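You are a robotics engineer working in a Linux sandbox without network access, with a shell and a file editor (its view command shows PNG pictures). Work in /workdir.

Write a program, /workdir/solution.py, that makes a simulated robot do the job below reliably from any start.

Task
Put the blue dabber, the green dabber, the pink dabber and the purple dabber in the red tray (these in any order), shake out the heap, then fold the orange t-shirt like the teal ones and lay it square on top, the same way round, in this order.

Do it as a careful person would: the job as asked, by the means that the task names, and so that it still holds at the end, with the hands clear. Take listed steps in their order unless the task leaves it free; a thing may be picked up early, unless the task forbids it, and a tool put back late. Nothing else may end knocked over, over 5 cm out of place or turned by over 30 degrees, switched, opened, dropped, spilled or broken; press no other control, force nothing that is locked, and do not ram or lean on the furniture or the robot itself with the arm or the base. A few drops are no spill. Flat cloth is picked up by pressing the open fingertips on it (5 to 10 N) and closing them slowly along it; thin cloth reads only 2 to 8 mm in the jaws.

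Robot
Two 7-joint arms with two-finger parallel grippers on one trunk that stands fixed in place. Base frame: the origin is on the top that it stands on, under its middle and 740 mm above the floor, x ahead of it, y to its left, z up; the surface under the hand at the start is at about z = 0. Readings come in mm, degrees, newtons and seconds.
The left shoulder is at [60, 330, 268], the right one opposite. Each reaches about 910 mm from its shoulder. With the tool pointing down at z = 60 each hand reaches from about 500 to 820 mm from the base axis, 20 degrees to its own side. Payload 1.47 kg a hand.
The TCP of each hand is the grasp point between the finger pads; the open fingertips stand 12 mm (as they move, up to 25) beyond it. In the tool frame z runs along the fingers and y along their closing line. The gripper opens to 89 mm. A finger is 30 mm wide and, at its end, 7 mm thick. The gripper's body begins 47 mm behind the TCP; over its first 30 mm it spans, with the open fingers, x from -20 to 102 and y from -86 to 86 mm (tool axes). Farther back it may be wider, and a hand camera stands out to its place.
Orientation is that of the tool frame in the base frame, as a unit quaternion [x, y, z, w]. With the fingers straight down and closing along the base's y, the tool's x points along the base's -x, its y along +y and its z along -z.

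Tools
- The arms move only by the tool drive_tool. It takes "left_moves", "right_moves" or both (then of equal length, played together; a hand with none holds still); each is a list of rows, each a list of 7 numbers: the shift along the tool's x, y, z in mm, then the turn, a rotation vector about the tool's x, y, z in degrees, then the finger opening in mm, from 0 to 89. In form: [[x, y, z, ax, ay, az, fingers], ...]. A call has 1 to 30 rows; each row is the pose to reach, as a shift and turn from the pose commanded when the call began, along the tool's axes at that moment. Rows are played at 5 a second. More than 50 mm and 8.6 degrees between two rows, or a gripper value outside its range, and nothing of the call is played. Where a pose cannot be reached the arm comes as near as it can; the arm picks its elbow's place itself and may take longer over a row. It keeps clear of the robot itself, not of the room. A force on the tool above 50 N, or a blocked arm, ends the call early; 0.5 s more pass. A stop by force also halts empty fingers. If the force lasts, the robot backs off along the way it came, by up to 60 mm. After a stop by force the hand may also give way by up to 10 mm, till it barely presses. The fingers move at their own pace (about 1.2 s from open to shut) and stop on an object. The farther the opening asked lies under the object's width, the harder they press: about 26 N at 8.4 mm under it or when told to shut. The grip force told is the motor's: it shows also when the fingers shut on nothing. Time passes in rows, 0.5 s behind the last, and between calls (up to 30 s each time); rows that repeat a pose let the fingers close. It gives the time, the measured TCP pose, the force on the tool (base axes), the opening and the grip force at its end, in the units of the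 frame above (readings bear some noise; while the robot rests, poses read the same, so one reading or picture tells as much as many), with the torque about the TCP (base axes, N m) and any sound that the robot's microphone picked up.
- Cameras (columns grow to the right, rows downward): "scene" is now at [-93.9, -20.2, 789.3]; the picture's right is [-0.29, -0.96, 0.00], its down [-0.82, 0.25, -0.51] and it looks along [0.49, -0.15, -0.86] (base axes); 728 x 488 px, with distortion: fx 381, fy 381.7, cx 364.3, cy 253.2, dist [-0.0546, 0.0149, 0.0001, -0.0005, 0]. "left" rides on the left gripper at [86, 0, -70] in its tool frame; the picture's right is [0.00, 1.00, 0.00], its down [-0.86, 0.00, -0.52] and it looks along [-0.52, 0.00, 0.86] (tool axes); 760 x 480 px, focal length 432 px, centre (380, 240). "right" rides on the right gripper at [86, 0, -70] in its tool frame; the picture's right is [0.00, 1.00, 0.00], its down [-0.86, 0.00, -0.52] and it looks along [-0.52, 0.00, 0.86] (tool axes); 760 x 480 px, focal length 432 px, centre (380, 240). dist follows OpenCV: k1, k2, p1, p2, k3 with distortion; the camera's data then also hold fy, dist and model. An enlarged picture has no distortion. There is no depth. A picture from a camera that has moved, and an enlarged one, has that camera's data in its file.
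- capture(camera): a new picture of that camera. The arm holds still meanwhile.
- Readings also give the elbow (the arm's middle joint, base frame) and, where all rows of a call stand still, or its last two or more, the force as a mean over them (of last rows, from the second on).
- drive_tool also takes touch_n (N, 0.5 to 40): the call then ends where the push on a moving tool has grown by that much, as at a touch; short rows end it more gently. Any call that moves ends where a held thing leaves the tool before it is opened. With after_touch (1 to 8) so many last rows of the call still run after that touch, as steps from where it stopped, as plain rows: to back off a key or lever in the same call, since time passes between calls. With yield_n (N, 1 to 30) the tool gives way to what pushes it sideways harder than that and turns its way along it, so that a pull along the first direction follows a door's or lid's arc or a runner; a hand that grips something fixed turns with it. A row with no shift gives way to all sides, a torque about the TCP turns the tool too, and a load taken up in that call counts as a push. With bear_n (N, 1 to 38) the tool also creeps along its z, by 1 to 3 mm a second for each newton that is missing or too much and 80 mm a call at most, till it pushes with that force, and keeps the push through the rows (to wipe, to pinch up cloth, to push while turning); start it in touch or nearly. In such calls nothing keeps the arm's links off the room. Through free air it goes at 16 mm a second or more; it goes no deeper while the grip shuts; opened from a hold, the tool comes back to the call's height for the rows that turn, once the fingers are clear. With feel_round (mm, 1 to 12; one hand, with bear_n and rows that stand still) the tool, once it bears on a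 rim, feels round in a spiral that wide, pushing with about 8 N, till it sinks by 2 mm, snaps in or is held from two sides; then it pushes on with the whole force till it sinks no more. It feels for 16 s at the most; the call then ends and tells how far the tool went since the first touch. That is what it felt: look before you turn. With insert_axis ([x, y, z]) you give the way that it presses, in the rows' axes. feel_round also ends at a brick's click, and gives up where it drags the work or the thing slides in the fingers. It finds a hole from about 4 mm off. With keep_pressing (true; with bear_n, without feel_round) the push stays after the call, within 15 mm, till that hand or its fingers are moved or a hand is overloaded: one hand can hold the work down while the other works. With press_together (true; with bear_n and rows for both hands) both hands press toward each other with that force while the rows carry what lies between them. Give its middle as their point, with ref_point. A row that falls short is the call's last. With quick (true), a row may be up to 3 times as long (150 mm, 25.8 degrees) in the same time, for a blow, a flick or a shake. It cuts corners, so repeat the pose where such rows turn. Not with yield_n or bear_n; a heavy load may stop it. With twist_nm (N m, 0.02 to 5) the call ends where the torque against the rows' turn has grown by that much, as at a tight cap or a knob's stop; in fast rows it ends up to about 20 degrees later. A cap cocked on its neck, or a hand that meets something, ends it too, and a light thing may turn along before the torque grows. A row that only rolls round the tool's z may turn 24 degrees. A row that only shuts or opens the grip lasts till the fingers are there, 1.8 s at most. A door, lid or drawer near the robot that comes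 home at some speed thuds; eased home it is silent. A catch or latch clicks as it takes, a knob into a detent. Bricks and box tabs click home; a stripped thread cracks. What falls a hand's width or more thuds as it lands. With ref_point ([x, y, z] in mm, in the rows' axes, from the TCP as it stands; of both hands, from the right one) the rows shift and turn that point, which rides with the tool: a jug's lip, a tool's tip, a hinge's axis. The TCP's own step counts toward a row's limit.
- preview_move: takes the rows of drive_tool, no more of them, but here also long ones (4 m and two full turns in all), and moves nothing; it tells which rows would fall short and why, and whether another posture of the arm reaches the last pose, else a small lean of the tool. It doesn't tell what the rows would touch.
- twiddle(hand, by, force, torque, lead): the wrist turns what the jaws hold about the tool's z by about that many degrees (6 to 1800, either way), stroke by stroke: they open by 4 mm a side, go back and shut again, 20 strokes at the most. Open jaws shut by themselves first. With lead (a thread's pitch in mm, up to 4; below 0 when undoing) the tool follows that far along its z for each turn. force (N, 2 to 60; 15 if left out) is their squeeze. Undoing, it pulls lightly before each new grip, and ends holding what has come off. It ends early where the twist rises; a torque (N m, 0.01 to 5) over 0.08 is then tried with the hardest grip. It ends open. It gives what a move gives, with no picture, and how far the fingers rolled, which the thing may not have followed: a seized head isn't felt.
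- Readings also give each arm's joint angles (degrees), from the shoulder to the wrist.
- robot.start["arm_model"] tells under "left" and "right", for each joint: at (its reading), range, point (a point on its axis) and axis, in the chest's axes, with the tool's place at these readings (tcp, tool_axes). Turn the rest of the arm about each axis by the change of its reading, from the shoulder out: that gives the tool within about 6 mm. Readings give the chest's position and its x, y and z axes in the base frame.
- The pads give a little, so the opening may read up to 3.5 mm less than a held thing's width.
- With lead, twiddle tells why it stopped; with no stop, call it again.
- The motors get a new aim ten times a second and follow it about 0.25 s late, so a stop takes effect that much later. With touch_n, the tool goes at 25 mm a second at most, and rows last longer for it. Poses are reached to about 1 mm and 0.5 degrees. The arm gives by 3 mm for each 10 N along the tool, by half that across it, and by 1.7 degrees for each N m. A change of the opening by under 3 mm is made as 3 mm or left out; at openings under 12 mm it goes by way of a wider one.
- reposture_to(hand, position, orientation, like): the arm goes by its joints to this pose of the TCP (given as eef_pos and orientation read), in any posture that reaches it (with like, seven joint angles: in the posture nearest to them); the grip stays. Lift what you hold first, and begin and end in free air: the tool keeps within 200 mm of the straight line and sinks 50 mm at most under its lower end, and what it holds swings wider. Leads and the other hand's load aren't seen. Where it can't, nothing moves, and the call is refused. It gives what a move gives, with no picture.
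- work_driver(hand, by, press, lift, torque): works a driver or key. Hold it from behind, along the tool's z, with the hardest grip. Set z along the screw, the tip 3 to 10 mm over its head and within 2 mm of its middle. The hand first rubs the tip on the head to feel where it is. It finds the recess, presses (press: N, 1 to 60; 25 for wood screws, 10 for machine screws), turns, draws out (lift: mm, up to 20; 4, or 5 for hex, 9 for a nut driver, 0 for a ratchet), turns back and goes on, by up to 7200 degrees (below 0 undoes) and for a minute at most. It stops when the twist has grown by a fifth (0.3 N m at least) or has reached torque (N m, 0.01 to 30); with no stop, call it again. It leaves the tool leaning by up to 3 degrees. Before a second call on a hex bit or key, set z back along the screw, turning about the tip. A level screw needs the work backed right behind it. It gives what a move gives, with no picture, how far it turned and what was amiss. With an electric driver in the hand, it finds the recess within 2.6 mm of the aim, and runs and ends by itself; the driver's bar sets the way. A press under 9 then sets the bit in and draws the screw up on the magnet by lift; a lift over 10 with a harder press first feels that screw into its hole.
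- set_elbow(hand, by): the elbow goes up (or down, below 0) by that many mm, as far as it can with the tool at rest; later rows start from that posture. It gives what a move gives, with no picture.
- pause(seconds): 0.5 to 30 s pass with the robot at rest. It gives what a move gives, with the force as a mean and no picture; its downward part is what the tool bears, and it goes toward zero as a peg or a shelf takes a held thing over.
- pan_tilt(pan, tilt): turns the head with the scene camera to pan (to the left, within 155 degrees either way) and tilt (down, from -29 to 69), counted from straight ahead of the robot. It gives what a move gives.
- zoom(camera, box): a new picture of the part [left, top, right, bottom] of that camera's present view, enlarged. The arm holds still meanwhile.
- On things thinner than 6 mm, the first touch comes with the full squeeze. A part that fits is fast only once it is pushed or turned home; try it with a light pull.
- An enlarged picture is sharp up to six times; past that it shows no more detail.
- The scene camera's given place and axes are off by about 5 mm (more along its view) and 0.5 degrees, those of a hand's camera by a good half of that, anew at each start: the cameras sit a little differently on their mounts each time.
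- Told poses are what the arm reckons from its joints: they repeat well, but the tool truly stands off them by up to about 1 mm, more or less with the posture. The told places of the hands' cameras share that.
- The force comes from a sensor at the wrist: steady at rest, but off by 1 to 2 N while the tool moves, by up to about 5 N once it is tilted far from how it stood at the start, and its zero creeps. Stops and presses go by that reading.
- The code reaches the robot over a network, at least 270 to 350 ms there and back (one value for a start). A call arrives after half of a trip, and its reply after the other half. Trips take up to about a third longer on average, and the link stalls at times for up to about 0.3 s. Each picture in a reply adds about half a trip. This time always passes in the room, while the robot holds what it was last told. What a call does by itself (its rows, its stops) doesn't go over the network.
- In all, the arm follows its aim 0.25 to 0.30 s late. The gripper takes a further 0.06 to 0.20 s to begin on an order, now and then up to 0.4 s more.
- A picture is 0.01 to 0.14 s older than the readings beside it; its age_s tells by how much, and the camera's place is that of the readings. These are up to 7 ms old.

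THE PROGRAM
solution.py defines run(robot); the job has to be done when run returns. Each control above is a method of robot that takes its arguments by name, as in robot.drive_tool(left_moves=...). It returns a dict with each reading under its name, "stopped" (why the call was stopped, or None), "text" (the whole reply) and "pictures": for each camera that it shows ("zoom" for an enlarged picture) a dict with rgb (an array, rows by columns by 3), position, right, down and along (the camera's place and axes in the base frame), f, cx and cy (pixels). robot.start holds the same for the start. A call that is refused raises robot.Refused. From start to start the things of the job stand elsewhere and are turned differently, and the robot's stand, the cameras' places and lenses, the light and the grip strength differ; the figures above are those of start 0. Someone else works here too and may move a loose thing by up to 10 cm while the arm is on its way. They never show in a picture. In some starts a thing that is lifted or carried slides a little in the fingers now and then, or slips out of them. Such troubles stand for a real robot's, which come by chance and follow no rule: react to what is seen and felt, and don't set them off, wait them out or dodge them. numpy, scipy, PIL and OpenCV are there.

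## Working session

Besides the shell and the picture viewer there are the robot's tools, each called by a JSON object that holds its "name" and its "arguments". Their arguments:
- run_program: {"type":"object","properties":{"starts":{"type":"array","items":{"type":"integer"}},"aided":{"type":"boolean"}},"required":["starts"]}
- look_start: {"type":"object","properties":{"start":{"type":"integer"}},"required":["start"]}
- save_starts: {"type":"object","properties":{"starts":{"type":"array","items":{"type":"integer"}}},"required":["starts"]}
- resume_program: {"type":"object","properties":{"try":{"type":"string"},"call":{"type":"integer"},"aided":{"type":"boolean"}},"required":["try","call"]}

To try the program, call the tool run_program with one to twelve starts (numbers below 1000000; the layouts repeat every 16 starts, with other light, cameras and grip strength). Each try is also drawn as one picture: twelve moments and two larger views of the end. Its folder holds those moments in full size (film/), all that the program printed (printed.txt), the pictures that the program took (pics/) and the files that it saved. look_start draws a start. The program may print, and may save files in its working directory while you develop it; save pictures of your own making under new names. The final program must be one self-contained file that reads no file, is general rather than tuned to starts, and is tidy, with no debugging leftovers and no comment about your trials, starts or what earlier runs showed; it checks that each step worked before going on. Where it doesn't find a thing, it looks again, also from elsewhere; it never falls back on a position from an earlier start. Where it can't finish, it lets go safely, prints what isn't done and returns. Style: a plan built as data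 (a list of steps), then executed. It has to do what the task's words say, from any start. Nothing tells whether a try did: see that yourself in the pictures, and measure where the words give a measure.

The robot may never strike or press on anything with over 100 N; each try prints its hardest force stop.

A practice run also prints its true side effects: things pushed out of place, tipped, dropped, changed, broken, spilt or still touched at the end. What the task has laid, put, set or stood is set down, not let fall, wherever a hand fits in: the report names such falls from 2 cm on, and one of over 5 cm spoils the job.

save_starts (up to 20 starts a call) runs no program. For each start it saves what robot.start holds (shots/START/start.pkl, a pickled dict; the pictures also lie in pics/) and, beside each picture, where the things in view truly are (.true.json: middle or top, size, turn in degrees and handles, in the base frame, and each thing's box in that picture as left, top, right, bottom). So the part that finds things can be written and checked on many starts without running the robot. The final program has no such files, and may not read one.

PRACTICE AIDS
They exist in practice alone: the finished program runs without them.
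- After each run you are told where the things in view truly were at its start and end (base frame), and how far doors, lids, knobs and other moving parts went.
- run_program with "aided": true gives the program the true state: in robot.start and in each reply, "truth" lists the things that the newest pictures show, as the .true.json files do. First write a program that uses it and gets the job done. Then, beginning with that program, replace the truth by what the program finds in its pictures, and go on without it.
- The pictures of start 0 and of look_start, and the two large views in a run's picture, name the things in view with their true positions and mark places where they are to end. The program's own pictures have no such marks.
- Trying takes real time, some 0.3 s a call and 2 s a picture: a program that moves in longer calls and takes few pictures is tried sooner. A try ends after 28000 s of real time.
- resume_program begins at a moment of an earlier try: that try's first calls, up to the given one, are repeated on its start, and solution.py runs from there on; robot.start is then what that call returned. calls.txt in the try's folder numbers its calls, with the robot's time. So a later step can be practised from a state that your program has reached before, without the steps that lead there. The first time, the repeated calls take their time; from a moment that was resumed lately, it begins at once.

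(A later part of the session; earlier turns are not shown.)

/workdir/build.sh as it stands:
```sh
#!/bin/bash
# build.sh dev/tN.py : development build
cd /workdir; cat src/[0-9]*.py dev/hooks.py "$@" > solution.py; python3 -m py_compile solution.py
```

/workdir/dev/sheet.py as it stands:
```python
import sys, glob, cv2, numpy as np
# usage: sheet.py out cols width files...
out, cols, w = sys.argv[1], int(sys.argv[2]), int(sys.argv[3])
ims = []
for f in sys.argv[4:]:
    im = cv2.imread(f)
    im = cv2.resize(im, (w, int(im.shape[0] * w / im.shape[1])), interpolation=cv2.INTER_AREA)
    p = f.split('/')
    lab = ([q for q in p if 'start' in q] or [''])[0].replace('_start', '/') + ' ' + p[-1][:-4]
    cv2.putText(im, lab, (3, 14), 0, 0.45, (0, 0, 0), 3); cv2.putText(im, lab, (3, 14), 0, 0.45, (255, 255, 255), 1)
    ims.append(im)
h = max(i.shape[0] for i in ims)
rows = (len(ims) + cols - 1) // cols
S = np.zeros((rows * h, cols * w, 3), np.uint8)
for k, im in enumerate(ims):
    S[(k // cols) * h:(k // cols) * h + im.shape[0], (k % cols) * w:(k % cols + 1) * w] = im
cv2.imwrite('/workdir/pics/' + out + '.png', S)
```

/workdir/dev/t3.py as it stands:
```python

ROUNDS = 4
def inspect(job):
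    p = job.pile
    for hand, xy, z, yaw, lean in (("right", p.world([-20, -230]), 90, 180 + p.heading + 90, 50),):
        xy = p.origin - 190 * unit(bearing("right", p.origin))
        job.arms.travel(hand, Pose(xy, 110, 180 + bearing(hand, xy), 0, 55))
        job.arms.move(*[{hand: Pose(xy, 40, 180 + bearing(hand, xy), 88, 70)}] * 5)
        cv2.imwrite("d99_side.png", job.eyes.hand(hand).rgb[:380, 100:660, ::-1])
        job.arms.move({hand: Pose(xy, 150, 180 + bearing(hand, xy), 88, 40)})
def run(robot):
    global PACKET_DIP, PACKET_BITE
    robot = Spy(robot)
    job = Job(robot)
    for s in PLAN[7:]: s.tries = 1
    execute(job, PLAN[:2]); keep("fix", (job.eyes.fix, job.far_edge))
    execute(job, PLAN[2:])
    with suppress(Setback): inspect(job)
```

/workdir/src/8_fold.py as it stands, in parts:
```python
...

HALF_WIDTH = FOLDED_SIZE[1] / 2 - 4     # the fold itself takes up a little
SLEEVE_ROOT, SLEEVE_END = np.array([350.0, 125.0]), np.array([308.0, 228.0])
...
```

```bash
cd /workdir && sed -i 's|HALF_WIDTH = FOLDED_SIZE\[1\] / 2 - 4 |HALF_WIDTH = FOLDED_SIZE[1] / 2 - 3 |' src/8_fold.py && ./build.sh dev/t3.py
```

```text
(no output)
```

{"name": "run_program", "arguments": {"starts": [48,50,51,55,57,63,61,49,52,53,62,56], "aided": true}}

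```text
start 48: the program ran to its end; ended at 179 s after 101 calls; force stops 0; side effects: none; picture: runs/018_start48/film.png
truly, at the start (base frame, mm): dabber middle [461.0, -480.0, 31.0], turned -93.0 degrees; red tray top [264.0, -322.0, 4.0], turned 93.0 degrees; dabber middle [465.0, -400.0, 31.0], turned -93.0 degrees; dabber middle [389.0, -476.0, 31.0], turned -93.0 degrees; dabber middle [393.0, -396.0, 31.0], turned -93.0 degrees; orange t-shirt middle [305.0, -37.0, 33.0], its own corners (two of the hem, then the upper outer ends) [[231.0, -35.0, 2.0], [295.0, -30.0, 2.0], [346.0, -134.0, 1.0], [248.0, 41.0, 1.0]], the middle of its top edge [394.0, -54.0, 2.0], 20% lying open; white palette middle [427.0, -438.0, 5.0], turned 87.0 degrees; red tray middle [264.0, -322.0, 15.0], turned 93.0 degrees; grey shirt tray middle [98.0, -604.0, 43.0], turned 88.0 degrees
truly, at the end (base frame, mm): dabber middle [230.0, -288.0, 31.0], turned -58.0 degrees; red tray top [264.0, -322.0, 4.0], turned 93.0 degrees; dabber middle [234.0, -361.0, 31.0], turned -92.0 degrees; dabber middle [290.0, -285.0, 31.0], turned -58.0 degrees; dabber middle [294.0, -357.0, 31.0], turned -88.0 degrees; orange t-shirt middle [332.0, -129.0, 21.0], its own corners (two of the hem, then the upper outer ends) [[191.0, -173.0, 2.0], [451.0, -138.0, 2.0], [562.0, -129.0, 5.0], [130.0, -115.0, 8.0]], the middle of its top edge [361.0, -116.0, 8.0], 26% lying open; folded teal t-shirt middle [365.0, 315.0, 31.0], turned 118.0 degrees; folded teal t-shirt middle [359.0, 311.0, 10.0], turned 116.0 degrees
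shake out the heap and lay the shirt flat: a hand fell short of its pose
while letting go: a hand fell short of its pose
Not done: shake out the heap and lay the shirt flat; smooth out the sleeves; fold in the left side; fold in the right side; fold the shirt in half; lay it on the teal pile; see that it lies square on the pile; see that the dabbers are still in the tray

start 50: the program ran to its end; ended at 290 s after 161 calls; force stops 0; side effects: none; picture: runs/018_start50/film.png
truly, at the start (base frame, mm): dabber middle [411.0, -395.0, 31.0], turned 112.0 degrees; red tray top [241.0, -291.0, 4.0], turned 114.0 degrees; dabber middle [441.0, -470.0, 31.0], turned 112.0 degrees; dabber middle [478.0, -369.0, 31.0], turned 112.0 degrees; dabber middle [508.0, -443.0, 31.0], turned 112.0 degrees; orange t-shirt middle [305.0, 13.0, 33.0], its own corners (two of the hem, then the upper outer ends) [[231.0, 15.0, 2.0], [295.0, 20.0, 2.0], [346.0, -84.0, 1.0], [248.0, 91.0, 1.0]], the middle of its top edge [394.0, -4.0, 2.0], 20% lying open; white palette middle [459.0, -419.0, 5.0], turned -68.0 degrees; red tray middle [241.0, -291.0, 15.0], turned 114.0 degrees; grey shirt tray middle [136.0, -561.0, 43.0], turned 89.0 degrees
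truly, at the end (base frame, mm): dabber middle [196.0, -265.0, 31.0], turned 147.0 degrees; red tray top [241.0, -291.0, 4.0], turned 114.0 degrees; dabber middle [226.0, -331.0, 31.0], turned 132.0 degrees; dabber middle [252.0, -241.0, 31.0], turned 141.0 degrees; dabber middle [280.0, -305.0, 31.0], turned 132.0 degrees; orange t-shirt middle [327.0, -46.0, 8.0], its own corners (two of the hem, then the upper outer ends) [[106.0, -148.0, 12.0], [124.0, 55.0, 16.0], [455.0, -3.0, 17.0], [433.0, -233.0, 8.0]], the middle of its top edge [513.0, -55.0, 8.0], 64% lying open; folded teal t-shirt middle [381.0, 364.0, 31.0], turned 62.0 degrees; folded teal t-shirt middle [372.0, 360.0, 10.0], turned 60.0 degrees
fold in the right side: the shirt does not lie straight and flat
Not done: fold in the right side; fold the shirt in half; lay it on the teal pile; see that it lies square on the pile; see that the dabbers are still in the tray

start 51: the program ran to its end; ended at 174 s after 101 calls; force stops 0; side effects: none; picture: runs/018_start51/film.png
truly, at the start (base frame, mm): dabber middle [572.0, -489.0, 31.0], turned -117.0 degrees; red tray top [303.0, -338.0, 4.0], turned 107.0 degrees; dabber middle [608.0, -417.0, 31.0], turned -117.0 degrees; dabber middle [508.0, -457.0, 31.0], turned -117.0 degrees; dabber middle [544.0, -385.0, 31.0], turned -117.0 degrees; orange t-shirt middle [405.0, -37.0, 33.0], its own corners (two of the hem, then the upper outer ends) [[331.0, -35.0, 2.0], [395.0, -30.0, 2.0], [446.0, -134.0, 1.0], [348.0, 41.0, 1.0]], the middle of its top edge [494.0, -54.0, 2.0], 20% lying open; red tray middle [303.0, -338.0, 15.0], turned 107.0 degrees; white palette middle [558.0, -437.0, 5.0], turned 63.0 degrees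; grey shirt tray middle [220.0, -600.0, 43.0], turned 88.0 degrees
truly, at the end (base frame, mm): dabber middle [260.0, -310.0, 31.0], turned -95.0 degrees; red tray top [303.0, -338.0, 4.0], turned 107.0 degrees; dabber middle [283.0, -377.0, 31.0], turned -120.0 degrees; dabber middle [319.0, -292.0, 31.0], turned -93.0 degrees; dabber middle [342.0, -361.0, 31.0], turned -116.0 degrees; orange t-shirt middle [536.0, -106.0, 21.0], its own corners (two of the hem, then the upper outer ends) [[420.0, -181.0, 15.0], [672.0, -89.0, -21.0], [596.0, -181.0, 9.0], [344.0, -67.0, 7.0]], the middle of its top edge [586.0, -70.0, 2.0], 28% lying open; folded teal t-shirt middle [475.0, 351.0, 31.0], turned 69.0 degrees; folded teal t-shirt middle [466.0, 348.0, 10.0], turned 66.0 degrees
shake out the heap and lay the shirt flat: a hand fell short of its pose
while letting go: a hand fell short of its pose
Not done: shake out the heap and lay the shirt flat; smooth out the sleeves; fold in the left side; fold in the right side; fold the shirt in half; lay it on the teal pile; see that it lies square on the pile; see that the dabbers are still in the tray

start 55: the program ran to its end; ended at 174 s after 102 calls; force stops 0; side effects: none; picture: runs/018_start55/film.png
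truly, at the start (base frame, mm): dabber middle [543.0, -319.0, 31.0], turned -74.0 degrees; red tray top [259.0, -260.0, 4.0], turned 62.0 degrees; dabber middle [521.0, -242.0, 31.0], turned -74.0 degrees; dabber middle [474.0, -339.0, 31.0], turned -74.0 degrees; dabber middle [452.0, -262.0, 31.0], turned -74.0 degrees; orange t-shirt middle [355.0, 13.0, 33.0], its own corners (two of the hem, then the upper outer ends) [[281.0, 15.0, 2.0], [345.0, 20.0, 2.0], [396.0, -84.0, 1.0], [298.0, 91.0, 1.0]], the middle of its top edge [444.0, -4.0, 2.0], 20% lying open; grey shirt tray middle [127.0, -553.0, 43.0], turned 89.0 degrees; white palette middle [497.0, -290.0, 5.0], turned 106.0 degrees; folded teal t-shirt middle [381.0, 295.0, 31.0], turned 89.0 degrees; folded teal t-shirt middle [371.0, 294.0, 10.0], turned 86.0 degrees; red tray middle [259.0, -260.0, 15.0], turned 62.0 degrees
truly, at the end (base frame, mm): dabber middle [215.0, -274.0, 31.0], turned -56.0 degrees; red tray top [259.0, -260.0, 4.0], turned 62.0 degrees; dabber middle [267.0, -303.0, 31.0], turned -78.0 degrees; dabber middle [247.0, -207.0, 31.0], turned -41.0 degrees; dabber middle [303.0, -237.0, 31.0], turned -65.0 degrees; orange t-shirt middle [336.0, 15.0, 19.0], its own corners (two of the hem, then the upper outer ends) [[149.0, 11.0, 2.0], [420.0, 7.0, 1.0], [579.0, 11.0, 4.0], [155.0, 34.0, 21.0]], the middle of its top edge [364.0, 52.0, 8.0], 27% lying open; folded teal t-shirt middle [381.0, 295.0, 31.0], turned 89.0 degrees; folded teal t-shirt middle [371.0, 294.0, 10.0], turned 86.0 degrees; red tray middle [259.0, -260.0, 15.0], turned 62.0 degrees
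shake out the heap and lay the shirt flat: a hand fell short of its pose
Not done: shake out the heap and lay the shirt flat; smooth out the sleeves; fold in the left side; fold in the right side; fold the shirt in half; lay it on the teal pile; see that it lies square on the pile; see that the dabbers are still in the tray

start 57: the program ran to its end; ended at 176 s after 102 calls; force stops 0; side effects: none; picture: runs/018_start57/film.png
truly, at the start (base frame, mm): dabber middle [550.0, -425.0, 31.0], turned -91.0 degrees; red tray top [312.0, -340.0, 4.0], turned 85.0 degrees; dabber middle [551.0, -345.0, 31.0], turned -91.0 degrees; dabber middle [478.0, -424.0, 31.0], turned -91.0 degrees; dabber middle [479.0, -344.0, 31.0], turned -91.0 degrees; orange t-shirt middle [355.0, -37.0, 33.0], its own corners (two of the hem, then the upper outer ends) [[281.0, -35.0, 2.0], [345.0, -30.0, 2.0], [396.0, -134.0, 1.0], [298.0, 41.0, 1.0]], the middle of its top edge [444.0, -54.0, 2.0], 20% lying open; white palette middle [515.0, -384.0, 5.0], turned 89.0 degrees; red tray middle [312.0, -340.0, 15.0], turned 85.0 degrees; grey shirt tray middle [135.0, -608.0, 43.0], turned 88.0 degrees
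truly, at the end (base frame, mm): dabber middle [277.0, -370.0, 31.0], turned -90.0 degrees; red tray top [312.0, -340.0, 4.0], turned 85.0 degrees; dabber middle [286.0, -298.0, 31.0], turned -81.0 degrees; dabber middle [337.0, -377.0, 31.0], turned -88.0 degrees; dabber middle [346.0, -305.0, 31.0], turned -84.0 degrees; orange t-shirt middle [333.0, -40.0, 18.0], its own corners (two of the hem, then the upper outer ends) [[145.0, -33.0, 2.0], [420.0, -42.0, 1.0], [574.0, -47.0, 11.0], [160.0, -19.0, 21.0]], the middle of its top edge [358.0, -7.0, 20.0], 27% lying open; folded teal t-shirt middle [402.0, 303.0, 31.0], turned 69.0 degrees; folded teal t-shirt middle [393.0, 300.0, 10.0], turned 66.0 degrees
shake out the heap and lay the shirt flat: a hand fell short of its pose
Not done: shake out the heap and lay the shirt flat; smooth out the sleeves; fold in the left side; fold in the right side; fold the shirt in half; lay it on the teal pile; see that it lies square on the pile; see that the dabbers are still in the tray

start 63: the program ran to its end; ended at 187 s after 109 calls; force stops 0; side effects: none; picture: runs/018_start63/film.png
truly, at the start (base frame, mm): dabber middle [592.0, -397.0, 31.0], turned -91.0 degrees; red tray top [329.0, -324.0, 4.0], turned 81.0 degrees; dabber middle [594.0, -317.0, 31.0], turned -91.0 degrees; dabber middle [520.0, -395.0, 31.0], turned -91.0 degrees; dabber middle [522.0, -315.0, 31.0], turned -91.0 degrees; orange t-shirt middle [405.0, -37.0, 33.0], its own corners (two of the hem, then the upper outer ends) [[331.0, -35.0, 2.0], [395.0, -30.0, 2.0], [446.0, -134.0, 1.0], [348.0, 41.0, 1.0]], the middle of its top edge [494.0, -54.0, 2.0], 20% lying open; red tray middle [329.0, -324.0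, 15.0], turned 81.0 degrees; grey shirt tray middle [202.0, -613.0, 43.0], turned 88.0 degrees; white palette middle [557.0, -356.0, 5.0], turned 89.0 degrees
truly, at the end (base frame, mm): dabber middle [296.0, -356.0, 31.0], turned -91.0 degrees; red tray top [329.0, -324.0, 4.0], turned 81.0 degrees; dabber middle [300.0, -281.0, 31.0], turned -81.0 degrees; dabber middle [346.0, -361.0, 31.0], turned -90.0 degrees; dabber middle [359.0, -291.0, 31.0], turned -86.0 degrees; orange t-shirt middle [335.0, -47.0, 17.0], its own corners (two of the hem, then the upper outer ends) [[150.0, -41.0, 2.0], [427.0, -63.0, 1.0], [578.0, -65.0, 1.0], [162.0, -26.0, 24.0]], the middle of its top edge [363.0, -13.0, 17.0], 26% lying open; folded teal t-shirt middle [439.0, 258.0, 31.0], turned 75.0 degrees; folded teal t-shirt middle [430.0, 258.0, 10.0], turned 72.0 degrees; red tray middle [329.0, -324.0, 15.0], turned 81.0 degrees
shake out the heap and lay the shirt flat: a hand fell short of its pose
Not done: shake out the heap and lay the shirt flat; smooth out the sleeves; fold in the left side; fold in the right side; fold the shirt in half; lay it on the teal pile; see that it lies square on the pile; see that the dabbers are still in the tray

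start 61: the program ran to its end; ended at 181 s after 102 calls; force stops 0; side effects: none; picture: runs/018_start61/film.png
truly, at the start (base frame, mm): dabber middle [470.0, -263.0, 31.0], turned 94.0 degrees; red tray top [253.0, -316.0, 4.0], turned 107.0 degrees; dabber middle [475.0, -343.0, 31.0], turned 94.0 degrees; dabber middle [542.0, -259.0, 31.0], turned 94.0 degrees; dabber middle [547.0, -338.0, 31.0], turned 94.0 degrees; orange t-shirt middle [355.0, 13.0, 33.0], its own corners (two of the hem, then the upper outer ends) [[281.0, 15.0, 2.0], [345.0, 20.0, 2.0], [396.0, -84.0, 1.0], [298.0, 91.0, 1.0]], the middle of its top edge [444.0, -4.0, 2.0], 20% lying open; white palette middle [508.0, -301.0, 5.0], turned -86.0 degrees; red tray middle [253.0, -316.0, 15.0], turned 107.0 degrees; grey shirt tray middle [158.0, -559.0, 43.0], turned 89.0 degrees
truly, at the end (base frame, mm): dabber middle [210.0, -291.0, 31.0], turned 98.0 degrees; red tray top [253.0, -316.0, 4.0], turned 107.0 degrees; dabber middle [233.0, -359.0, 31.0], turned 86.0 degrees; dabber middle [268.0, -274.0, 31.0], turned 100.0 degrees; dabber middle [290.0, -341.0, 31.0], turned 92.0 degrees; orange t-shirt middle [337.0, -12.0, 18.0], its own corners (two of the hem, then the upper outer ends) [[151.0, -21.0, 2.0], [426.0, -19.0, 1.0], [577.0, -10.0, 1.0], [170.0, 2.0, 21.0]], the middle of its top edge [364.0, 25.0, 6.0], 26% lying open; folded teal t-shirt middle [466.0, 313.0, 31.0], turned 91.0 degrees; folded teal t-shirt middle [456.0, 308.0, 10.0], turned 89.0 degrees
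shake out the heap and lay the shirt flat: a hand fell short of its pose
Not done: shake out the heap and lay the shirt flat; smooth out the sleeves; fold in the left side; fold in the right side; fold the shirt in half; lay it on the teal pile; see that it lies square on the pile; see that the dabbers are still in the tray

start 49: the program ran to its end; ended at 259 s after 147 calls; force stops 0; side effects: none; picture: runs/018_start49/film.png
truly, at the start (base frame, mm): dabber middle [399.0, -312.0, 31.0], turned 99.0 degrees; red tray top [269.0, -328.0, 4.0], turned 93.0 degrees; dabber middle [412.0, -391.0, 31.0], turned 99.0 degrees; dabber middle [470.0, -301.0, 31.0], turned 99.0 degrees; dabber middle [483.0, -380.0, 31.0], turned 99.0 degrees; orange t-shirt middle [295.0, -3.0, 33.0], its own corners (two of the hem, then the upper outer ends) [[369.0, -5.0, 2.0], [305.0, -10.0, 2.0], [254.0, 94.0, 1.0], [352.0, -81.0, 1.0]], the middle of its top edge [206.0, 14.0, 2.0], 20% lying open; white palette middle [441.0, -346.0, 5.0], turned -81.0 degrees; red tray middle [269.0, -328.0, 15.0], turned 93.0 degrees; grey shirt tray middle [96.0, -562.0, 43.0], turned 88.0 degrees
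truly, at the end (base frame, mm): dabber middle [238.0, -296.0, 31.0], turned 107.0 degrees; red tray top [269.0, -327.0, 4.0], turned 93.0 degrees; dabber middle [241.0, -370.0, 31.0], turned 97.0 degrees; dabber middle [298.0, -294.0, 31.0], turned 104.0 degrees; dabber middle [302.0, -365.0, 31.0], turned 97.0 degrees; orange t-shirt middle [316.0, 6.0, 5.0], its own corners (two of the hem, then the upper outer ends) [[92.0, -143.0, 10.0], [118.0, 156.0, 6.0], [417.0, 237.0, 12.0], [406.0, -235.0, 5.0]], the middle of its top edge [507.0, 9.0, 2.0], 93% lying open; folded teal t-shirt middle [332.0, 339.0, 31.0], turned 80.0 degrees; folded teal t-shirt middle [322.0, 342.0, 10.0], turned 78.0 degrees
fold in the left side: the shirt does not lie straight and flat
Not done: fold in the left side; fold in the right side; fold the shirt in half; lay it on the teal pile; see that it lies square on the pile; see that the dabbers are still in the tray

start 52: the program ran to its end; ended at 415 s after 223 calls; force stops 0; side effects: none; picture: runs/018_start52/film.png
truly, at the start (base frame, mm): dabber middle [547.0, -382.0, 31.0], turned -95.0 degrees; red tray top [313.0, -269.0, 4.0], turned 80.0 degrees; dabber middle [554.0, -302.0, 31.0], turned -95.0 degrees; dabber middle [475.0, -375.0, 31.0], turned -95.0 degrees; dabber middle [483.0, -295.0, 31.0], turned -95.0 degrees; orange t-shirt middle [345.0, -3.0, 33.0], its own corners (two of the hem, then the upper outer ends) [[419.0, -5.0, 2.0], [355.0, -10.0, 2.0], [304.0, 94.0, 1.0], [402.0, -81.0, 1.0]], the middle of its top edge [256.0, 14.0, 2.0], 20% lying open; white palette middle [515.0, -339.0, 5.0], turned 85.0 degrees; red tray middle [313.0, -269.0, 15.0], turned 80.0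 degrees; grey shirt tray middle [118.0, -557.0, 43.0], turned 87.0 degrees
truly, at the end (base frame, mm): dabber middle [275.0, -294.0, 31.0], turned -83.0 degrees; red tray top [313.0, -269.0, 4.0], turned 80.0 degrees; dabber middle [290.0, -221.0, 31.0], turned -75.0 degrees; dabber middle [336.0, -304.0, 31.0], turned -84.0 degrees; dabber middle [349.0, -234.0, 31.0], turned -82.0 degrees; orange t-shirt middle [220.0, 0.0, 18.0], its own corners (two of the hem, then the upper outer ends) [[129.0, -37.0, 18.0], [199.0, 89.0, 1.0], [188.0, 34.0, 12.0], [250.0, -31.0, 16.0]], the middle of its top edge [119.0, 25.0, 2.0], 26% lying open; folded teal t-shirt middle [369.0, 358.0, 31.0], turned 62.0 degrees; folded teal t-shirt middle [361.0, 354.0, 10.0], turned 59.0 degrees
lay it on the teal pile: the pile does not stay in place
Not done: lay it on the teal pile; see that it lies square on the pile; see that the dabbers are still in the tray

start 53: the program ran to its end; ended at 296 s after 165 calls; force stops 0; side effects: none; picture: runs/018_start53/film.png
truly, at the start (base frame, mm): dabber middle [403.0, -346.0, 31.0], turned 157.0 degrees; red tray top [249.0, -317.0, 4.0], turned 88.0 degrees; dabber middle [477.0, -377.0, 31.0], turned 157.0 degrees; dabber middle [431.0, -279.0, 31.0], turned 157.0 degrees; dabber middle [505.0, -310.0, 31.0], turned 157.0 degrees; orange t-shirt middle [295.0, -53.0, 33.0], its own corners (two of the hem, then the upper outer ends) [[369.0, -55.0, 2.0], [305.0, -60.0, 2.0], [254.0, 44.0, 1.0], [352.0, -131.0, 1.0]], the middle of its top edge [206.0, -36.0, 2.0], 20% lying open; white palette middle [454.0, -328.0, 5.0], turned -23.0 degrees; red tray middle [249.0, -317.0, 15.0], turned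 88.0 degrees; folded teal t-shirt middle [349.0, 259.0, 31.0], turned 102.0 degrees; folded teal t-shirt middle [338.0, 247.0, 10.0], turned 100.0 degrees
truly, at the end (base frame, mm): dabber middle [209.0, -355.0, 31.0], turned 152.0 degrees; red tray top [244.0, -319.0, 4.0], turned 88.0 degrees; dabber middle [210.0, -285.0, 31.0], turned -180.0 degrees; dabber middle [268.0, -356.0, 31.0], turned 144.0 degrees; dabber middle [272.0, -285.0, 31.0], turned 167.0 degrees; orange t-shirt middle [305.0, -109.0, 7.0], its own corners (two of the hem, then the upper outer ends) [[70.0, -161.0, 10.0], [119.0, -7.0, 11.0], [411.0, -160.0, 13.0], [333.0, -325.0, 9.0]], the middle of its top edge [486.0, -159.0, 2.0], 69% lying open; folded teal t-shirt middle [349.0, 259.0, 31.0], turned 102.0 degrees; folded teal t-shirt middle [338.0, 247.0, 10.0], turned 100.0 degrees; red tray middle [244.0, -319.0, 15.0], turned 88.0 degrees
fold in the right side: the shirt does not lie straight and flat
Not done: fold in the right side; fold the shirt in half; lay it on the teal pile; see that it lies square on the pile; see that the dabbers are still in the tray

start 62: the program ran to its end; ended at 388 s after 214 calls; force stops 0; side effects: none; picture: runs/018_start62/film.png
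truly, at the start (base frame, mm): dabber middle [541.0, -356.0, 31.0], turned 69.0 degrees; red tray top [299.0, -248.0, 4.0], turned 88.0 degrees; dabber middle [513.0, -431.0, 31.0], turned 69.0 degrees; dabber middle [609.0, -382.0, 31.0], turned 69.0 degrees; dabber middle [581.0, -457.0, 31.0], turned 69.0 degrees; orange t-shirt middle [395.0, -3.0, 33.0], its own corners (two of the hem, then the upper outer ends) [[469.0, -5.0, 2.0], [405.0, -10.0, 2.0], [354.0, 94.0, 1.0], [452.0, -81.0, 1.0]], the middle of its top edge [306.0, 14.0, 2.0], 20% lying open; white palette middle [561.0, -407.0, 5.0], turned -111.0 degrees; grey shirt tray middle [189.0, -550.0, 43.0], turned 90.0 degrees; red tray middle [299.0, -248.0, 15.0], turned 88.0 degrees
truly, at the end (base frame, mm): dabber middle [265.0, -280.0, 31.0], turned 87.0 degrees; red tray top [299.0, -248.0, 4.0], turned 88.0 degrees; dabber middle [267.0, -209.0, 31.0], turned 112.0 degrees; dabber middle [324.0, -282.0, 31.0], turned 85.0 degrees; dabber middle [327.0, -209.0, 31.0], turned 107.0 degrees; orange t-shirt middle [464.0, 325.0, 56.0], its own corners (two of the hem, then the upper outer ends) [[377.0, 288.0, 45.0], [356.0, 365.0, 49.0], [499.0, 335.0, 47.0], [507.0, 305.0, 46.0]], the middle of its top edge [344.0, 328.0, 43.0], 28% lying open; folded teal t-shirt middle [442.0, 321.0, 31.0], turned 91.0 degrees; folded teal t-shirt middle [432.0, 318.0, 10.0], turned 88.0 degrees; red tray middle [299.0, -248.0, 15.0], turned 88.0 degrees

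start 56: the program ran to its end; ended at 395 s after 209 calls; force stops 0; side effects: none; picture: runs/018_start56/film.png
truly, at the start (base frame, mm): dabber middle [543.0, -341.0, 31.0], turned -80.0 degrees; red tray top [240.0, -292.0, 4.0], turned 118.0 degrees; dabber middle [529.0, -263.0, 31.0], turned -80.0 degrees; dabber middle [472.0, -354.0, 31.0], turned -80.0 degrees; dabber middle [458.0, -275.0, 31.0], turned -80.0 degrees; orange t-shirt middle [345.0, -3.0, 33.0], its own corners (two of the hem, then the upper outer ends) [[419.0, -5.0, 2.0], [355.0, -10.0, 2.0], [304.0, 94.0, 1.0], [402.0, -81.0, 1.0]], the middle of its top edge [256.0, 14.0, 2.0], 20% lying open; red tray middle [240.0, -292.0, 15.0], turned 118.0 degrees; white palette middle [500.0, -308.0, 5.0], turned 100.0 degrees; grey shirt tray middle [160.0, -560.0, 43.0], turned 92.0 degrees; folded teal t-shirt middle [436.0, 324.0, 31.0], turned 74.0 degrees
truly, at the end (base frame, mm): dabber middle [194.0, -269.0, 31.0], turned -55.0 degrees; red tray top [241.0, -292.0, 4.0], turned 118.0 degrees; dabber middle [229.0, -331.0, 31.0], turned -89.0 degrees; dabber middle [247.0, -240.0, 31.0], turned -52.0 degrees; dabber middle [281.0, -304.0, 31.0], turned -81.0 degrees; orange t-shirt middle [441.0, 323.0, 55.0], its own corners (two of the hem, then the upper outer ends) [[323.0, 302.0, 66.0], [363.0, 389.0, 45.0], [394.0, 306.0, 59.0], [492.0, 334.0, 55.0]], the middle of its top edge [334.0, 313.0, 60.0], 27% lying open; folded teal t-shirt middle [436.0, 324.0, 31.0], turned 74.0 degrees; folded teal t-shirt middle [426.0, 323.0, 10.0], turned 72.0 degrees
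see that it lies square on the pile: the shirt is not folded neatly
Not done: see that it lies square on the pile; see that the dabbers are still in the tray
```

```bash
cd /workdir; for s in 48 51 57; do echo == $s; sed -n '/STEP shake/,$p' runs/018_start$s/log.txt | grep -v "park\|fresh\|STEP\|truth\|pinch\|inspect\|tray\|palette\|pile" | cut -c1-290; done; python3 dev/sheet.py s 8 245 $(ls runs/018_start50/d0[3-9]*.png runs/018_start49/d0[4-9]*.png runs/018_start53/d0[4-9]*.png runs/018_start52/d0[4-9]*.png runs/018_start52/d[1-8]*.png runs/018_start62/d0[4-9]*.png runs/018_start62/d[1-9]*.png runs/018_start56/d0[4-9]*.png runs/018_start56/d[1-9]*.png 2>/dev/null)
```

```text
== 48
#88 drive carry t=145/258 |l [329,50,466] w4.8 F[0,0,0] e[60,340] j-6,-132 |r [330,-116,468] w3.6 F[0,0,0] e[13,-344] j9,35 
#89 drive carry t=151/318 |l [329,178,466] w4.8 F[0,-2,0] e[16,408] j-14,-142 |r [329,-243,468] w3.9 F[0,3,0] e[-31,-375] j-4,21  touch
    span 420.95025863653217
#90 drive carry t=154/346 |l [330,166,470] w4.8 F[0,-1,0] e[21,399] j-13,-142 |r [331,-236,470] w3.6 F[0,1,0] e[-29,-369] j-2,21 
    print 630 [[318.0, 206.0], [46.0, 244.0], [8.0, 212.0], [0.0, -174.0], [14.0, -198.0], [300.0, -86.0]]
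    place (np.float64(27.0), Frame(origin=array([330., -5.]), heading=270))
#92 drive carry t=159/387 |l [130,-141,402] w4.8 F[1,0,-1] e[74,271] j39,-10 |r [531,-156,400] w3.6 F[-1,0,0] e[141,-298] j-4,-70 left hand out of reach, approached as far as the arm can: row 14 (row 14: the arm would meet the other arm; short by 13.0 mm and 3.0 degrees)
    SETBACK a hand fell short of its pose
#93 drive set_down t=160/395 |l [131,-140,402] w4.8 F[1,0,-1] e[74,271] j39,-10 |r [531,-156,400] w3.6 F[-1,0,0] e[141,-298] j-4,-70 
#94 drive set_down t=162/410 |l [130,-134,410] w4.8 F[1,0,0] e[72,274] j39,-11 |r [531,-133,427] w3.6 F[0,0,-2] e[168,-304] j26,-64 left hand out of reach, approached as far as the arm can: row 1 (row 1: the arm would meet the other arm; short by 26.0 mm and 0.0 degrees)
#95 drive open_hands t=164/427 |l [130,-134,410] w29.7 F[0,0,0] e[70,276] j39,-11 |r [531,-133,428] w29.7 F[0,0,0] e[167,-304] j26,-64 
== 51
#88 drive carry t=144/216 |l [330,74,467] w4.3 F[1,0,0] e[43,344] j1,-137 |r [329,-94,467] w2.9 F[0,0,-1] e[21,-335] j13,37 
#89 drive carry t=150/280 |l [330,202,467] w4.9 F[1,-3,0] e[-8,392] j-8,-150 |r [329,-222,467] w3.2 F[0,3,0] e[-28,-366] j-0,22  touch
    span 424.15068865143485
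#90 drive carry t=152/308 |l [330,192,470] w4.9 F[1,-1,0] e[-3,388] j-7,-149 |r [331,-212,471] w3.2 F[0,1,0] e[-25,-361] j2,23 
    print 604 [[326.0, 208.0], [48.0, 248.0], [8.0, 214.0], [0.0, -182.0], [20.0, -208.0], [298.0, -86.0]]
    place (np.float64(0.75), Frame(origin=array([330., -5.]), heading=270))
#92 drive carry t=157/365 |l [130,-140,402] w4.1 F[1,-1,0] e[76,274] j58,-10 |r [533,-156,401] w3.2 F[-1,0,0] e[144,-298] j-2,-70 left hand out of reach, approached as far as the arm can: row 14 (row 14: the arm would meet the other arm; short by 17.0 mm and 3.0 degrees)
    SETBACK a hand fell short of its pose
#93 drive set_down t=158/381 |l [130,-139,402] w4.1 F[1,0,0] e[79,272] j58,-10 |r [533,-156,400] w3.2 F[-1,0,0] e[144,-298] j-2,-69 
#94 drive set_down t=160/408 |l [130,-133,408] w4.1 F[1,0,0] e[73,275] j58,-11 |r [533,-128,430] w3.2 F[-1,0,0] e[170,-299] j22,-64 left hand out of reach, approached as far as the arm can: row 1 (row 1: the arm would meet the other arm; short by 31.0 mm and 0.0 degrees)
#95 drive open_hands t=162/431 |l [130,-133,408] w29.9 F[0,0,0] e[69,277] j58,-12 |r [533,-128,430] w29.9 F[0,0,0] e[170,-299] j22,-64 
== 57
#88 drive carry t=141/221 |l [328,45,466] w4.3 F[0,0,0] e[59,332] j-0,-133 |r [330,-124,467] w3.1 F[0,0,0] e[7,-346] j9,33 
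#89 drive carry t=147/281 |l [327,172,466] w4.3 F[0,-2,0] e[8,395] j-9,-144 |r [330,-251,467] w3.1 F[0,2,0] e[-35,-373] j-4,18  touch
    span 422.8588693652998
#90 drive carry t=150/305 |l [331,162,471] w4.3 F[0,-1,0] e[14,387] j-9,-144 |r [331,-242,470] w3.1 F[0,1,0] e[-31,-366] j-2,20 
    print 475 [[316.0, 202.0], [44.0, 242.0], [8.0, 210.0], [0.0, -178.0], [18.0, -206.0], [300.0, -84.0]]
    place (np.float64(78.5765605378871), Frame(origin=array([350., -20.]), heading=270))
#92 drive carry t=155/368 |l [151,-131,406] w4.0 F[0,0,0] e[73,276] j41,-18 |r [548,-184,404] w3.1 F[-1,0,0] e[155,-302] j2,-66 left hand out of reach, approached as far as the arm can: row 13 (row 13: the arm would meet the other arm; short by 7.0 mm and 1.0 degrees)
    SETBACK a hand fell short of its pose
#93 drive set_down t=156/377 |l [151,-131,406] w4.0 F[0,0,0] e[73,276] j41,-18 |r [548,-184,404] w3.1 F[-1,0,0] e[152,-304] j2,-66 
#94 drive set_down t=161/427 |l [180,-13,51] w4.0 F[0,0,0] e[80,279] j39,-26 |r [578,-66,50] w3.1 F[0,0,0] e[250,-249] j6,-53 
#95 drive open_hands t=163/452 |l [180,-13,51] w30.0 F[0,0,1] e[80,279] j39,-26 |r [578,-66,50] w30.0 F[0,0,0] e[250,-249] j6,-53 
```

View /workdir/pics/s.png

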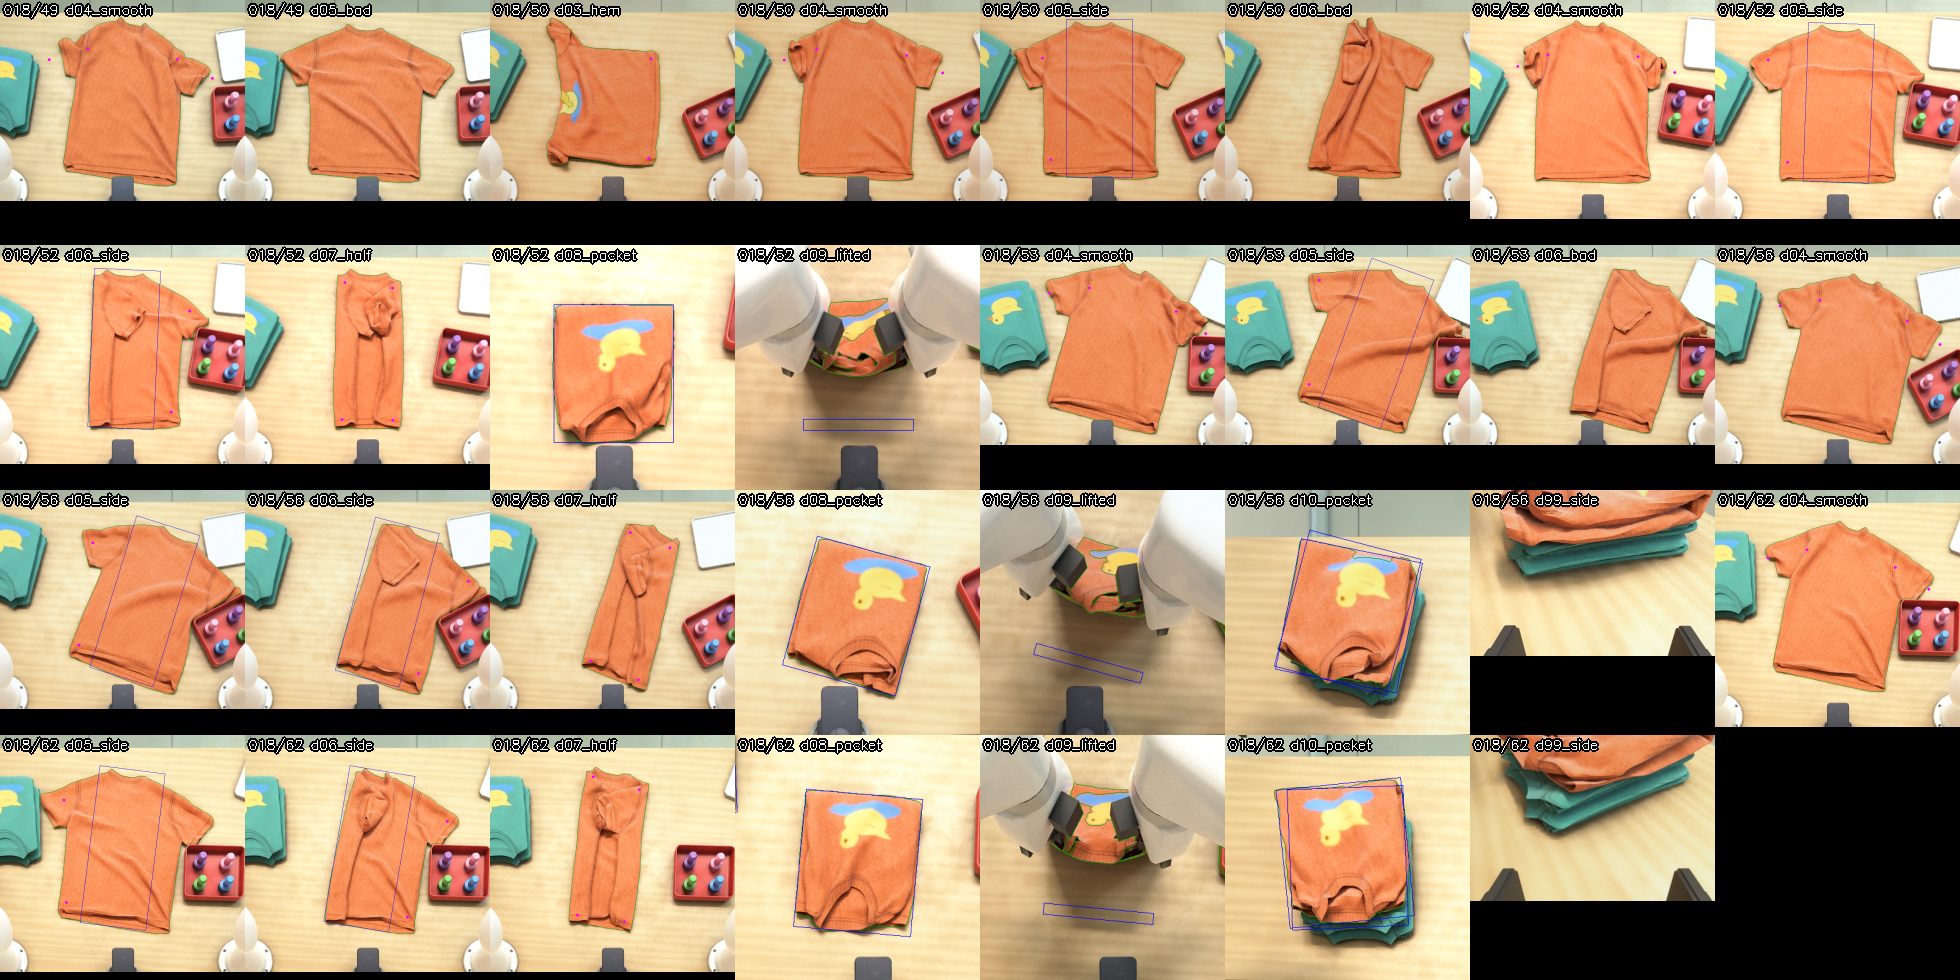

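```bash
cd /workdir && for s in 52 56 62; do echo == $s; sed -n '/STEP smooth/,$p' runs/018_start$s/log.txt | grep "truth\|packet \|final\|pile \|behind" | grep -v "^#\|STEP" | sed 's/truth.*neck/neck/' | cut -c1-170 | awk '{k=$0; if ($1=="neck") k=$6 $8; if (k!=p) print; p=k}'; done; sed -n '/STEP smooth/,$p' runs/018_start50/log.txt | grep "drive" | cut -c1-150; sed -n '/STEP lay it/,$p' runs/018_start52/log.txt | grep "drive" | cut -c1-150 | head -7;  sed -n '/STEP lay it/,$p' runs/018_start56/log.txt | grep "drive\|set_e" | cut -c1-150 | head -10 | tail -8
```

```text
== 52
    neck [555.0, -7.0, 2.0] open 0.95 top 19.0 mid [360.0, -2.0, 4.0] corners [[469, 237], [139, 157], [144, -160], [431, -241]]
    neck [555.0, -6.0, 2.0] open 0.72 top 26.0 mid [358.0, -32.0, 6.0] corners [[550, 79], [132, 91], [143, -160], [433, -240]]
    neck [558.0, -2.0, 2.0] open 0.54 top 44.0 mid [359.0, -5.0, 8.0] corners [[537, -86], [551, 82], [132, 91], [130, -87]]
    neck [106.0, 9.0, 3.0] open 0.28 top 42.0 mid [229.0, -1.0, 14.0] corners [[319, -97], [314, 96], [118, 83], [130, -83]]
    pile [372. 357.7] -27.488571166992188 43.9791894367853
    packet [214.4 0.6] -0.1 [225. 195.1] water [73.7 -4.6] filled 0.958
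    neck [169.0, 8.0, 119.0] open 0.2 top 146.0 mid [252.0, -4.0, 51.0] corners [[338, -93], [320, 95], [204, 80], [187, -68]]
    left behind 0.0
    neck [432.0, 338.0, 253.0] open 0.14 top 278.0 mid [458.0, 295.0, 148.0] corners [[516, 197], [503, 384], [387, 350], [434, 222]]
    neck [275.0, 12.0, 249.0] open 0.15 top 277.0 mid [321.0, -17.0, 149.0] corners [[420, -78], [319, 85], [234, -8], [332, -92]]
    neck [275.0, 12.0, 249.0] open 0.14 top 277.0 mid [321.0, -17.0, 149.0] corners [[419, -79], [318, 84], [234, -8], [342, -95]]
    neck [275.0, 12.0, 250.0] open 0.15 top 277.0 mid [317.0, -17.0, 149.0] corners [[414, -79], [318, 85], [227, -9], [340, -95]]
    pile [372. 357.8] -27.5303955078125 44.04595597242921
    neck [433.0, 339.0, 253.0] open 0.14 top 278.0 mid [457.0, 296.0, 147.0] corners [[516, 199], [503, 384], [383, 342], [434, 222]]
    neck [274.0, 12.0, 249.0] open 0.15 top 277.0 mid [318.0, -18.0, 148.0] corners [[416, -79], [317, 84], [232, -15], [340, -95]]
    neck [274.0, 12.0, 249.0] open 0.14 top 277.0 mid [321.0, -17.0, 148.0] corners [[419, -78], [317, 84], [236, -15], [342, -95]]
    neck [274.0, 12.0, 249.0] open 0.15 top 277.0 mid [317.0, -18.0, 148.0] corners [[414, -79], [317, 84], [229, -15], [330, -93]]
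    pile [372. 357.8] -27.527984619140625 44.007455800611666
    neck [432.0, 340.0, 253.0] open 0.14 top 278.0 mid [457.0, 296.0, 147.0] corners [[516, 199], [503, 383], [383, 338], [434, 223]]
    neck [275.0, 14.0, 250.0] open 0.14 top 277.0 mid [320.0, -18.0, 148.0] corners [[416, -80], [318, 84], [255, 64], [331, -93]]
    neck [275.0, 14.0, 250.0] open 0.15 top 277.0 mid [319.0, -17.0, 148.0] corners [[415, -80], [318, 84], [253, 63], [330, -93]]
    pile [372. 357.8] -27.511322021484375 44.03533801179211
    SETBACK the pile does not stay in place
== 56
    neck [505.0, -157.0, 2.0] open 0.92 top 29.0 mid [330.0, -77.0, 5.0] corners [[522, 113], [177, 147], [73, -136], [347, -325]]
    neck [507.0, -155.0, 2.0] open 0.73 top 29.0 mid [323.0, -98.0, 6.0] corners [[540, -40], [149, 85], [75, -145], [356, -321]]
    neck [509.0, -153.0, 2.0] open 0.52 top 36.0 mid [332.0, -61.0, 8.0] corners [[541, -39], [149, 85], [81, -91], [493, -187]]
    neck [117.0, -46.0, 20.0] open 0.27 top 38.0 mid [221.0, -32.0, 15.0] corners [[330, 35], [149, 85], [81, -92], [290, -137]]
    pile [436.9 322.8] -14.583770751953125 42.25877922811995
    packet [211.8 -27.4] -15.3 [218.2 191.1] water [ 88.1 -18.7] filled 0.98
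    neck [183.0, -55.0, 135.0] open 0.19 top 149.0 mid [248.0, -39.0, 57.0] corners [[341, 29], [218, 53], [189, -115], [308, -138]]
    left behind 0.0
    neck [506.0, 268.0, 266.0] open 0.1 top 274.0 mid [542.0, 297.0, 169.0] corners [[598, 378], [560, 396], [513, 206], [566, 209]]
    pile [436.5 322.5] -14.640213012695312 42.12470833145795
    neck [334.0, 313.0, 60.0] open 0.27 top 91.0 mid [441.0, 323.0, 55.0] corners [[548, 394], [375, 436], [317, 267], [514, 220]]
    packet [431.6 321.3] -11.3 [216.6 201.5] water [ 91.6 -26.3] filled 0.973
== 62
    neck [577.0, -14.0, 2.0] open 0.95 top 20.0 mid [383.0, 0.0, 4.0] corners [[511, 226], [185, 174], [140, -125], [459, -247]]
    neck [576.0, -38.0, 2.0] open 0.71 top 48.0 mid [379.0, -33.0, 7.0] corners [[594, 11], [172, 118], [140, -125], [449, -253]]
    neck [583.0, 1.0, 2.0] open 0.52 top 46.0 mid [386.0, 12.0, 9.0] corners [[598, 51], [171, 122], [145, -50], [545, -96]]
    neck [142.0, 49.0, 2.0] open 0.28 top 43.0 mid [266.0, 24.0, 16.0] corners [[362, 111], [170, 128], [148, -54], [344, -72]]
    pile [442.4 320. ] 2.151555299758911 41.13367746607404
    packet [248.5 23.2] -5.3 [225.1 191.3] water [89.4 -9.2] filled 0.978
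    neck [207.0, 41.0, 114.0] open 0.2 top 139.0 mid [289.0, 21.0, 48.0] corners [[373, 107], [248, 109], [220, -38], [351, -84]]
    left behind 0.0
    neck [508.0, 335.0, 247.0] open 0.11 top 272.0 mid [556.0, 328.0, 158.0] corners [[600, 425], [554, 429], [542, 233], [591, 234]]
    pile [442.2 318.9] 2.4118194580078125 40.9556885700708
    neck [344.0, 328.0, 43.0] open 0.28 top 84.0 mid [464.0, 325.0, 56.0] corners [[555, 235], [544, 432], [356, 409], [372, 229]]
    packet [449.7 324.1] 5.9 [225.9 204.6] water [85.9 -0.3] filled 0.948
    final [[ -1.1 18.8] [ 2.6 4. ] [ 15.9 -11.1] [ 12.3 3.6]]
#133 drive smooth_sleeves t=233/695 |l [451,113,60] w0.0 F[0,0,0] e[158,275] j-0,47 |r [435,-136,60] w0.0 F[0,0,0] e[144,-291] j5,54 
#134 drive smooth_sleeves t=235/703 |l [451,113,31] w0.0 F[0,0,0] e[175,265] j-0,47 |r [435,-136,31] w0.0 F[0,0,0] e[162,-278] j1,54 
#135 drive smooth_sleeves t=238/720 |l [421,203,31] w0.0 F[0,0,0] e[142,299] j-3,37 |r [386,-236,31] w0.0 F[0,0,0] e[112,-315] j-3,42 
#136 drive smooth_sleeves t=239/726 |l [421,203,144] w0.0 F[0,0,-1] e[62,332] j-3,38 |r [386,-236,145] w0.0 F[0,0,0] e[18,-346] j-2,43 
#143 drive pinch t=252/740 |l [145,160,85] w36.0 F[0,1,0] e[-27,484] j3,61 |r [427,185,85] w36.0 F[0,0,0] e[195,-144] j1,55 
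#144 drive pinch t=255/746 |l [146,159,31] w36.0 F[0,0,0] e[18,398] j4,61 |r [427,186,31] w36.0 F[0,0,0] e[204,-132] j1,55 
#145 drive pinch t=257/762 |l [146,143,27] w0.7 F[1,0,5] e[24,387] j5,62 |r [429,173,28] w6.0 F[0,2,7] e[203,-139] j1,54 
#146 drive pinch t=259/773 |l [145,161,53] w36.0 F[0,0,0] e[-4,436] j4,61 
#147 drive pinch t=260/779 |l [145,153,53] w36.0 F[0,0,0] e[-1,431] j5,62 
#148 drive pinch t=262/791 |l [145,152,29] w36.0 F[0,0,3] e[20,392] j6,62 
#149 drive pinch t=264/807 |l [145,137,27] w2.9 F[1,2,9] e[25,382] j7,63 
#150 drive fold_side t=267/822 |l [144,74,35] w2.4 F[0,0,0] e[44,340] j10,67 |r [425,39,35] w3.1 F[-1,0,3] e[183,-204] j-0,46 
#151 drive fold_side t=268/833 |l [144,68,35] w19.7 F[0,0,0] e[47,334] j11,68 |r [425,33,34] w19.9 F[0,0,1] e[182,-207] j-0,45 
#152 drive fold_side t=272/852 |l [144,15,93] w19.7 F[0,0,0] e[39,345] j13,71 |r [424,-80,92] w20.4 F[0,0,0] e[131,-279] j-3,35 
#153 drive park t=273/854 |l [145,16,142] w19.7 F[0,1,0] e[21,380] j12,70 |r [424,-79,143] w20.4 F[0,0,0] e[109,-296] j-2,35 
#157 drive open_hands t=282/863 |l [430,380,295] w33.6 F[0,0,0] e[8,324] j-0,-8 |r [430,-380,296] w34.3 F[0,0,0] e[7,-324] j-1,-8 
#159 drive inspect t=287/868 |r [292,170,49] w88.1 F[0,0,0] e[170,-94] j-0,0 
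#161 drive inspect t=290/871 |r [295,176,168] w88.1 F[0,0,0] e[98,-250] j2,1 
#177 drive park t=322/959 |l [110,73,144] w23.6 F[0,0,0] e[-35,446] j22,124 |r [107,-71,142] w23.6 F[0,0,0] e[-31,-444] j22,127 
#190 drive pinch t=345/987 |l [118,83,94] w72.4 F[0,0,0] e[17,458] j10,152 |r [117,-81,95] w72.0 F[0,0,0] e[16,-455] j10,152 
#191 drive pinch t=348/993 |l [117,82,40] w72.4 F[0,0,0] e[25,379] j16,156 |r [117,-80,41] w72.0 F[0,0,0] e[24,-377] j16,156 
#192 drive pinch t=351/1015 |l [150,66,31] w4.8 F[-2,1,8] e[38,335] j17,155 |r [150,-65,32] w6.4 F[0,0,4] e[38,-334] j18,155 
#193 drive lift_packet t=353/1032 |l [203,69,143] w4.4 F[0,0,0] e[4,436] j2,135 |r [203,-68,144] w5.6 F[0,0,0] e[3,-435] j2,135 
#195 drive lift_packet t=355/1050 |l [298,68,272] w4.4 F[0,0,0] e[9,425] j-7,121 |r [298,-68,273] w5.6 F[0,0,0] e[8,-424] j-6,121 
#196 drive lay_on_pile t=359/1071 |l [492,369,274] w4.0 F[0,0,0] e[67,386] j-51,43 |r [430,249,271] w5.6 F[0,0,0] e[176,-135] j-6,148 
#192 drive pinch t=357/1019 |l [142,75,40] w72.1 F[0,0,0] e[36,366] j8,135 |r [100,-80,40] w72.1 F[-1,0,0] e[-2,-373] j35,166 
#193 drive pinch t=361/1049 |l [171,49,32] w6.5 F[1,-1,6] e[56,318] j10,136 |r [138,-70,32] w8.5 F[1,1,8] e[11,-335] j36,164 
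#194 drive lift_packet t=363/1066 |l [220,40,142] w6.1 F[0,-1,-1] e[22,404] j-0,117 |r [185,-91,140] w7.1 F[0,0,-1] e[-45,-443] j17,144 
#196 drive lift_packet t=365/1084 |l [312,14,271] w6.1 F[0,0,-1] e[37,385] j-8,106 |r [277,-116,270] w7.1 F[0,1,-1] e[-54,-433] j4,129 
#197 drive lay_on_pile t=369/1110 |l [547,360,272] w6.1 F[0,0,-1] e[124,324] j-43,46 |r [510,229,266] w7.1 F[-1,0,0] e[209,-156] j6,133 
#199 set_e raise_elbows t=371/1122 |l [547,360,272] w6.1 F[0,0,-1] e[124,324] j-43,46 left hand out of reach, approached as far as the arm can: row 1
#200 drive lay_on_pile t=374/1144 |l [397,400,76] w6.1 F[-1,-1,3] e[65,375] j-49,50 |r [365,277,79] w7.1 F[-1,1,2] e[186,-101] j5,145 
#201 drive lay_on_pile t=377/1164 |l [370,421,173] w71.7 F[0,0,0] e[-35,414] j-40,54 |r [333,270,176] w72.1 F[0,0,0] e[165,-122] j6,147 
```

```bash
cd /workdir && python3 dev/sheet.py s 3 560 runs/018_start50/d05*.png runs/018_start50/d06*.png runs/018_start52/pics/$(ls runs/018_start52/pics | grep zoom.png | tail -4 | head -1) runs/018_start62/d10*.png runs/018_start62/d99*.png  runs/018_start56/d10*.png
```

```text
(no output)
```

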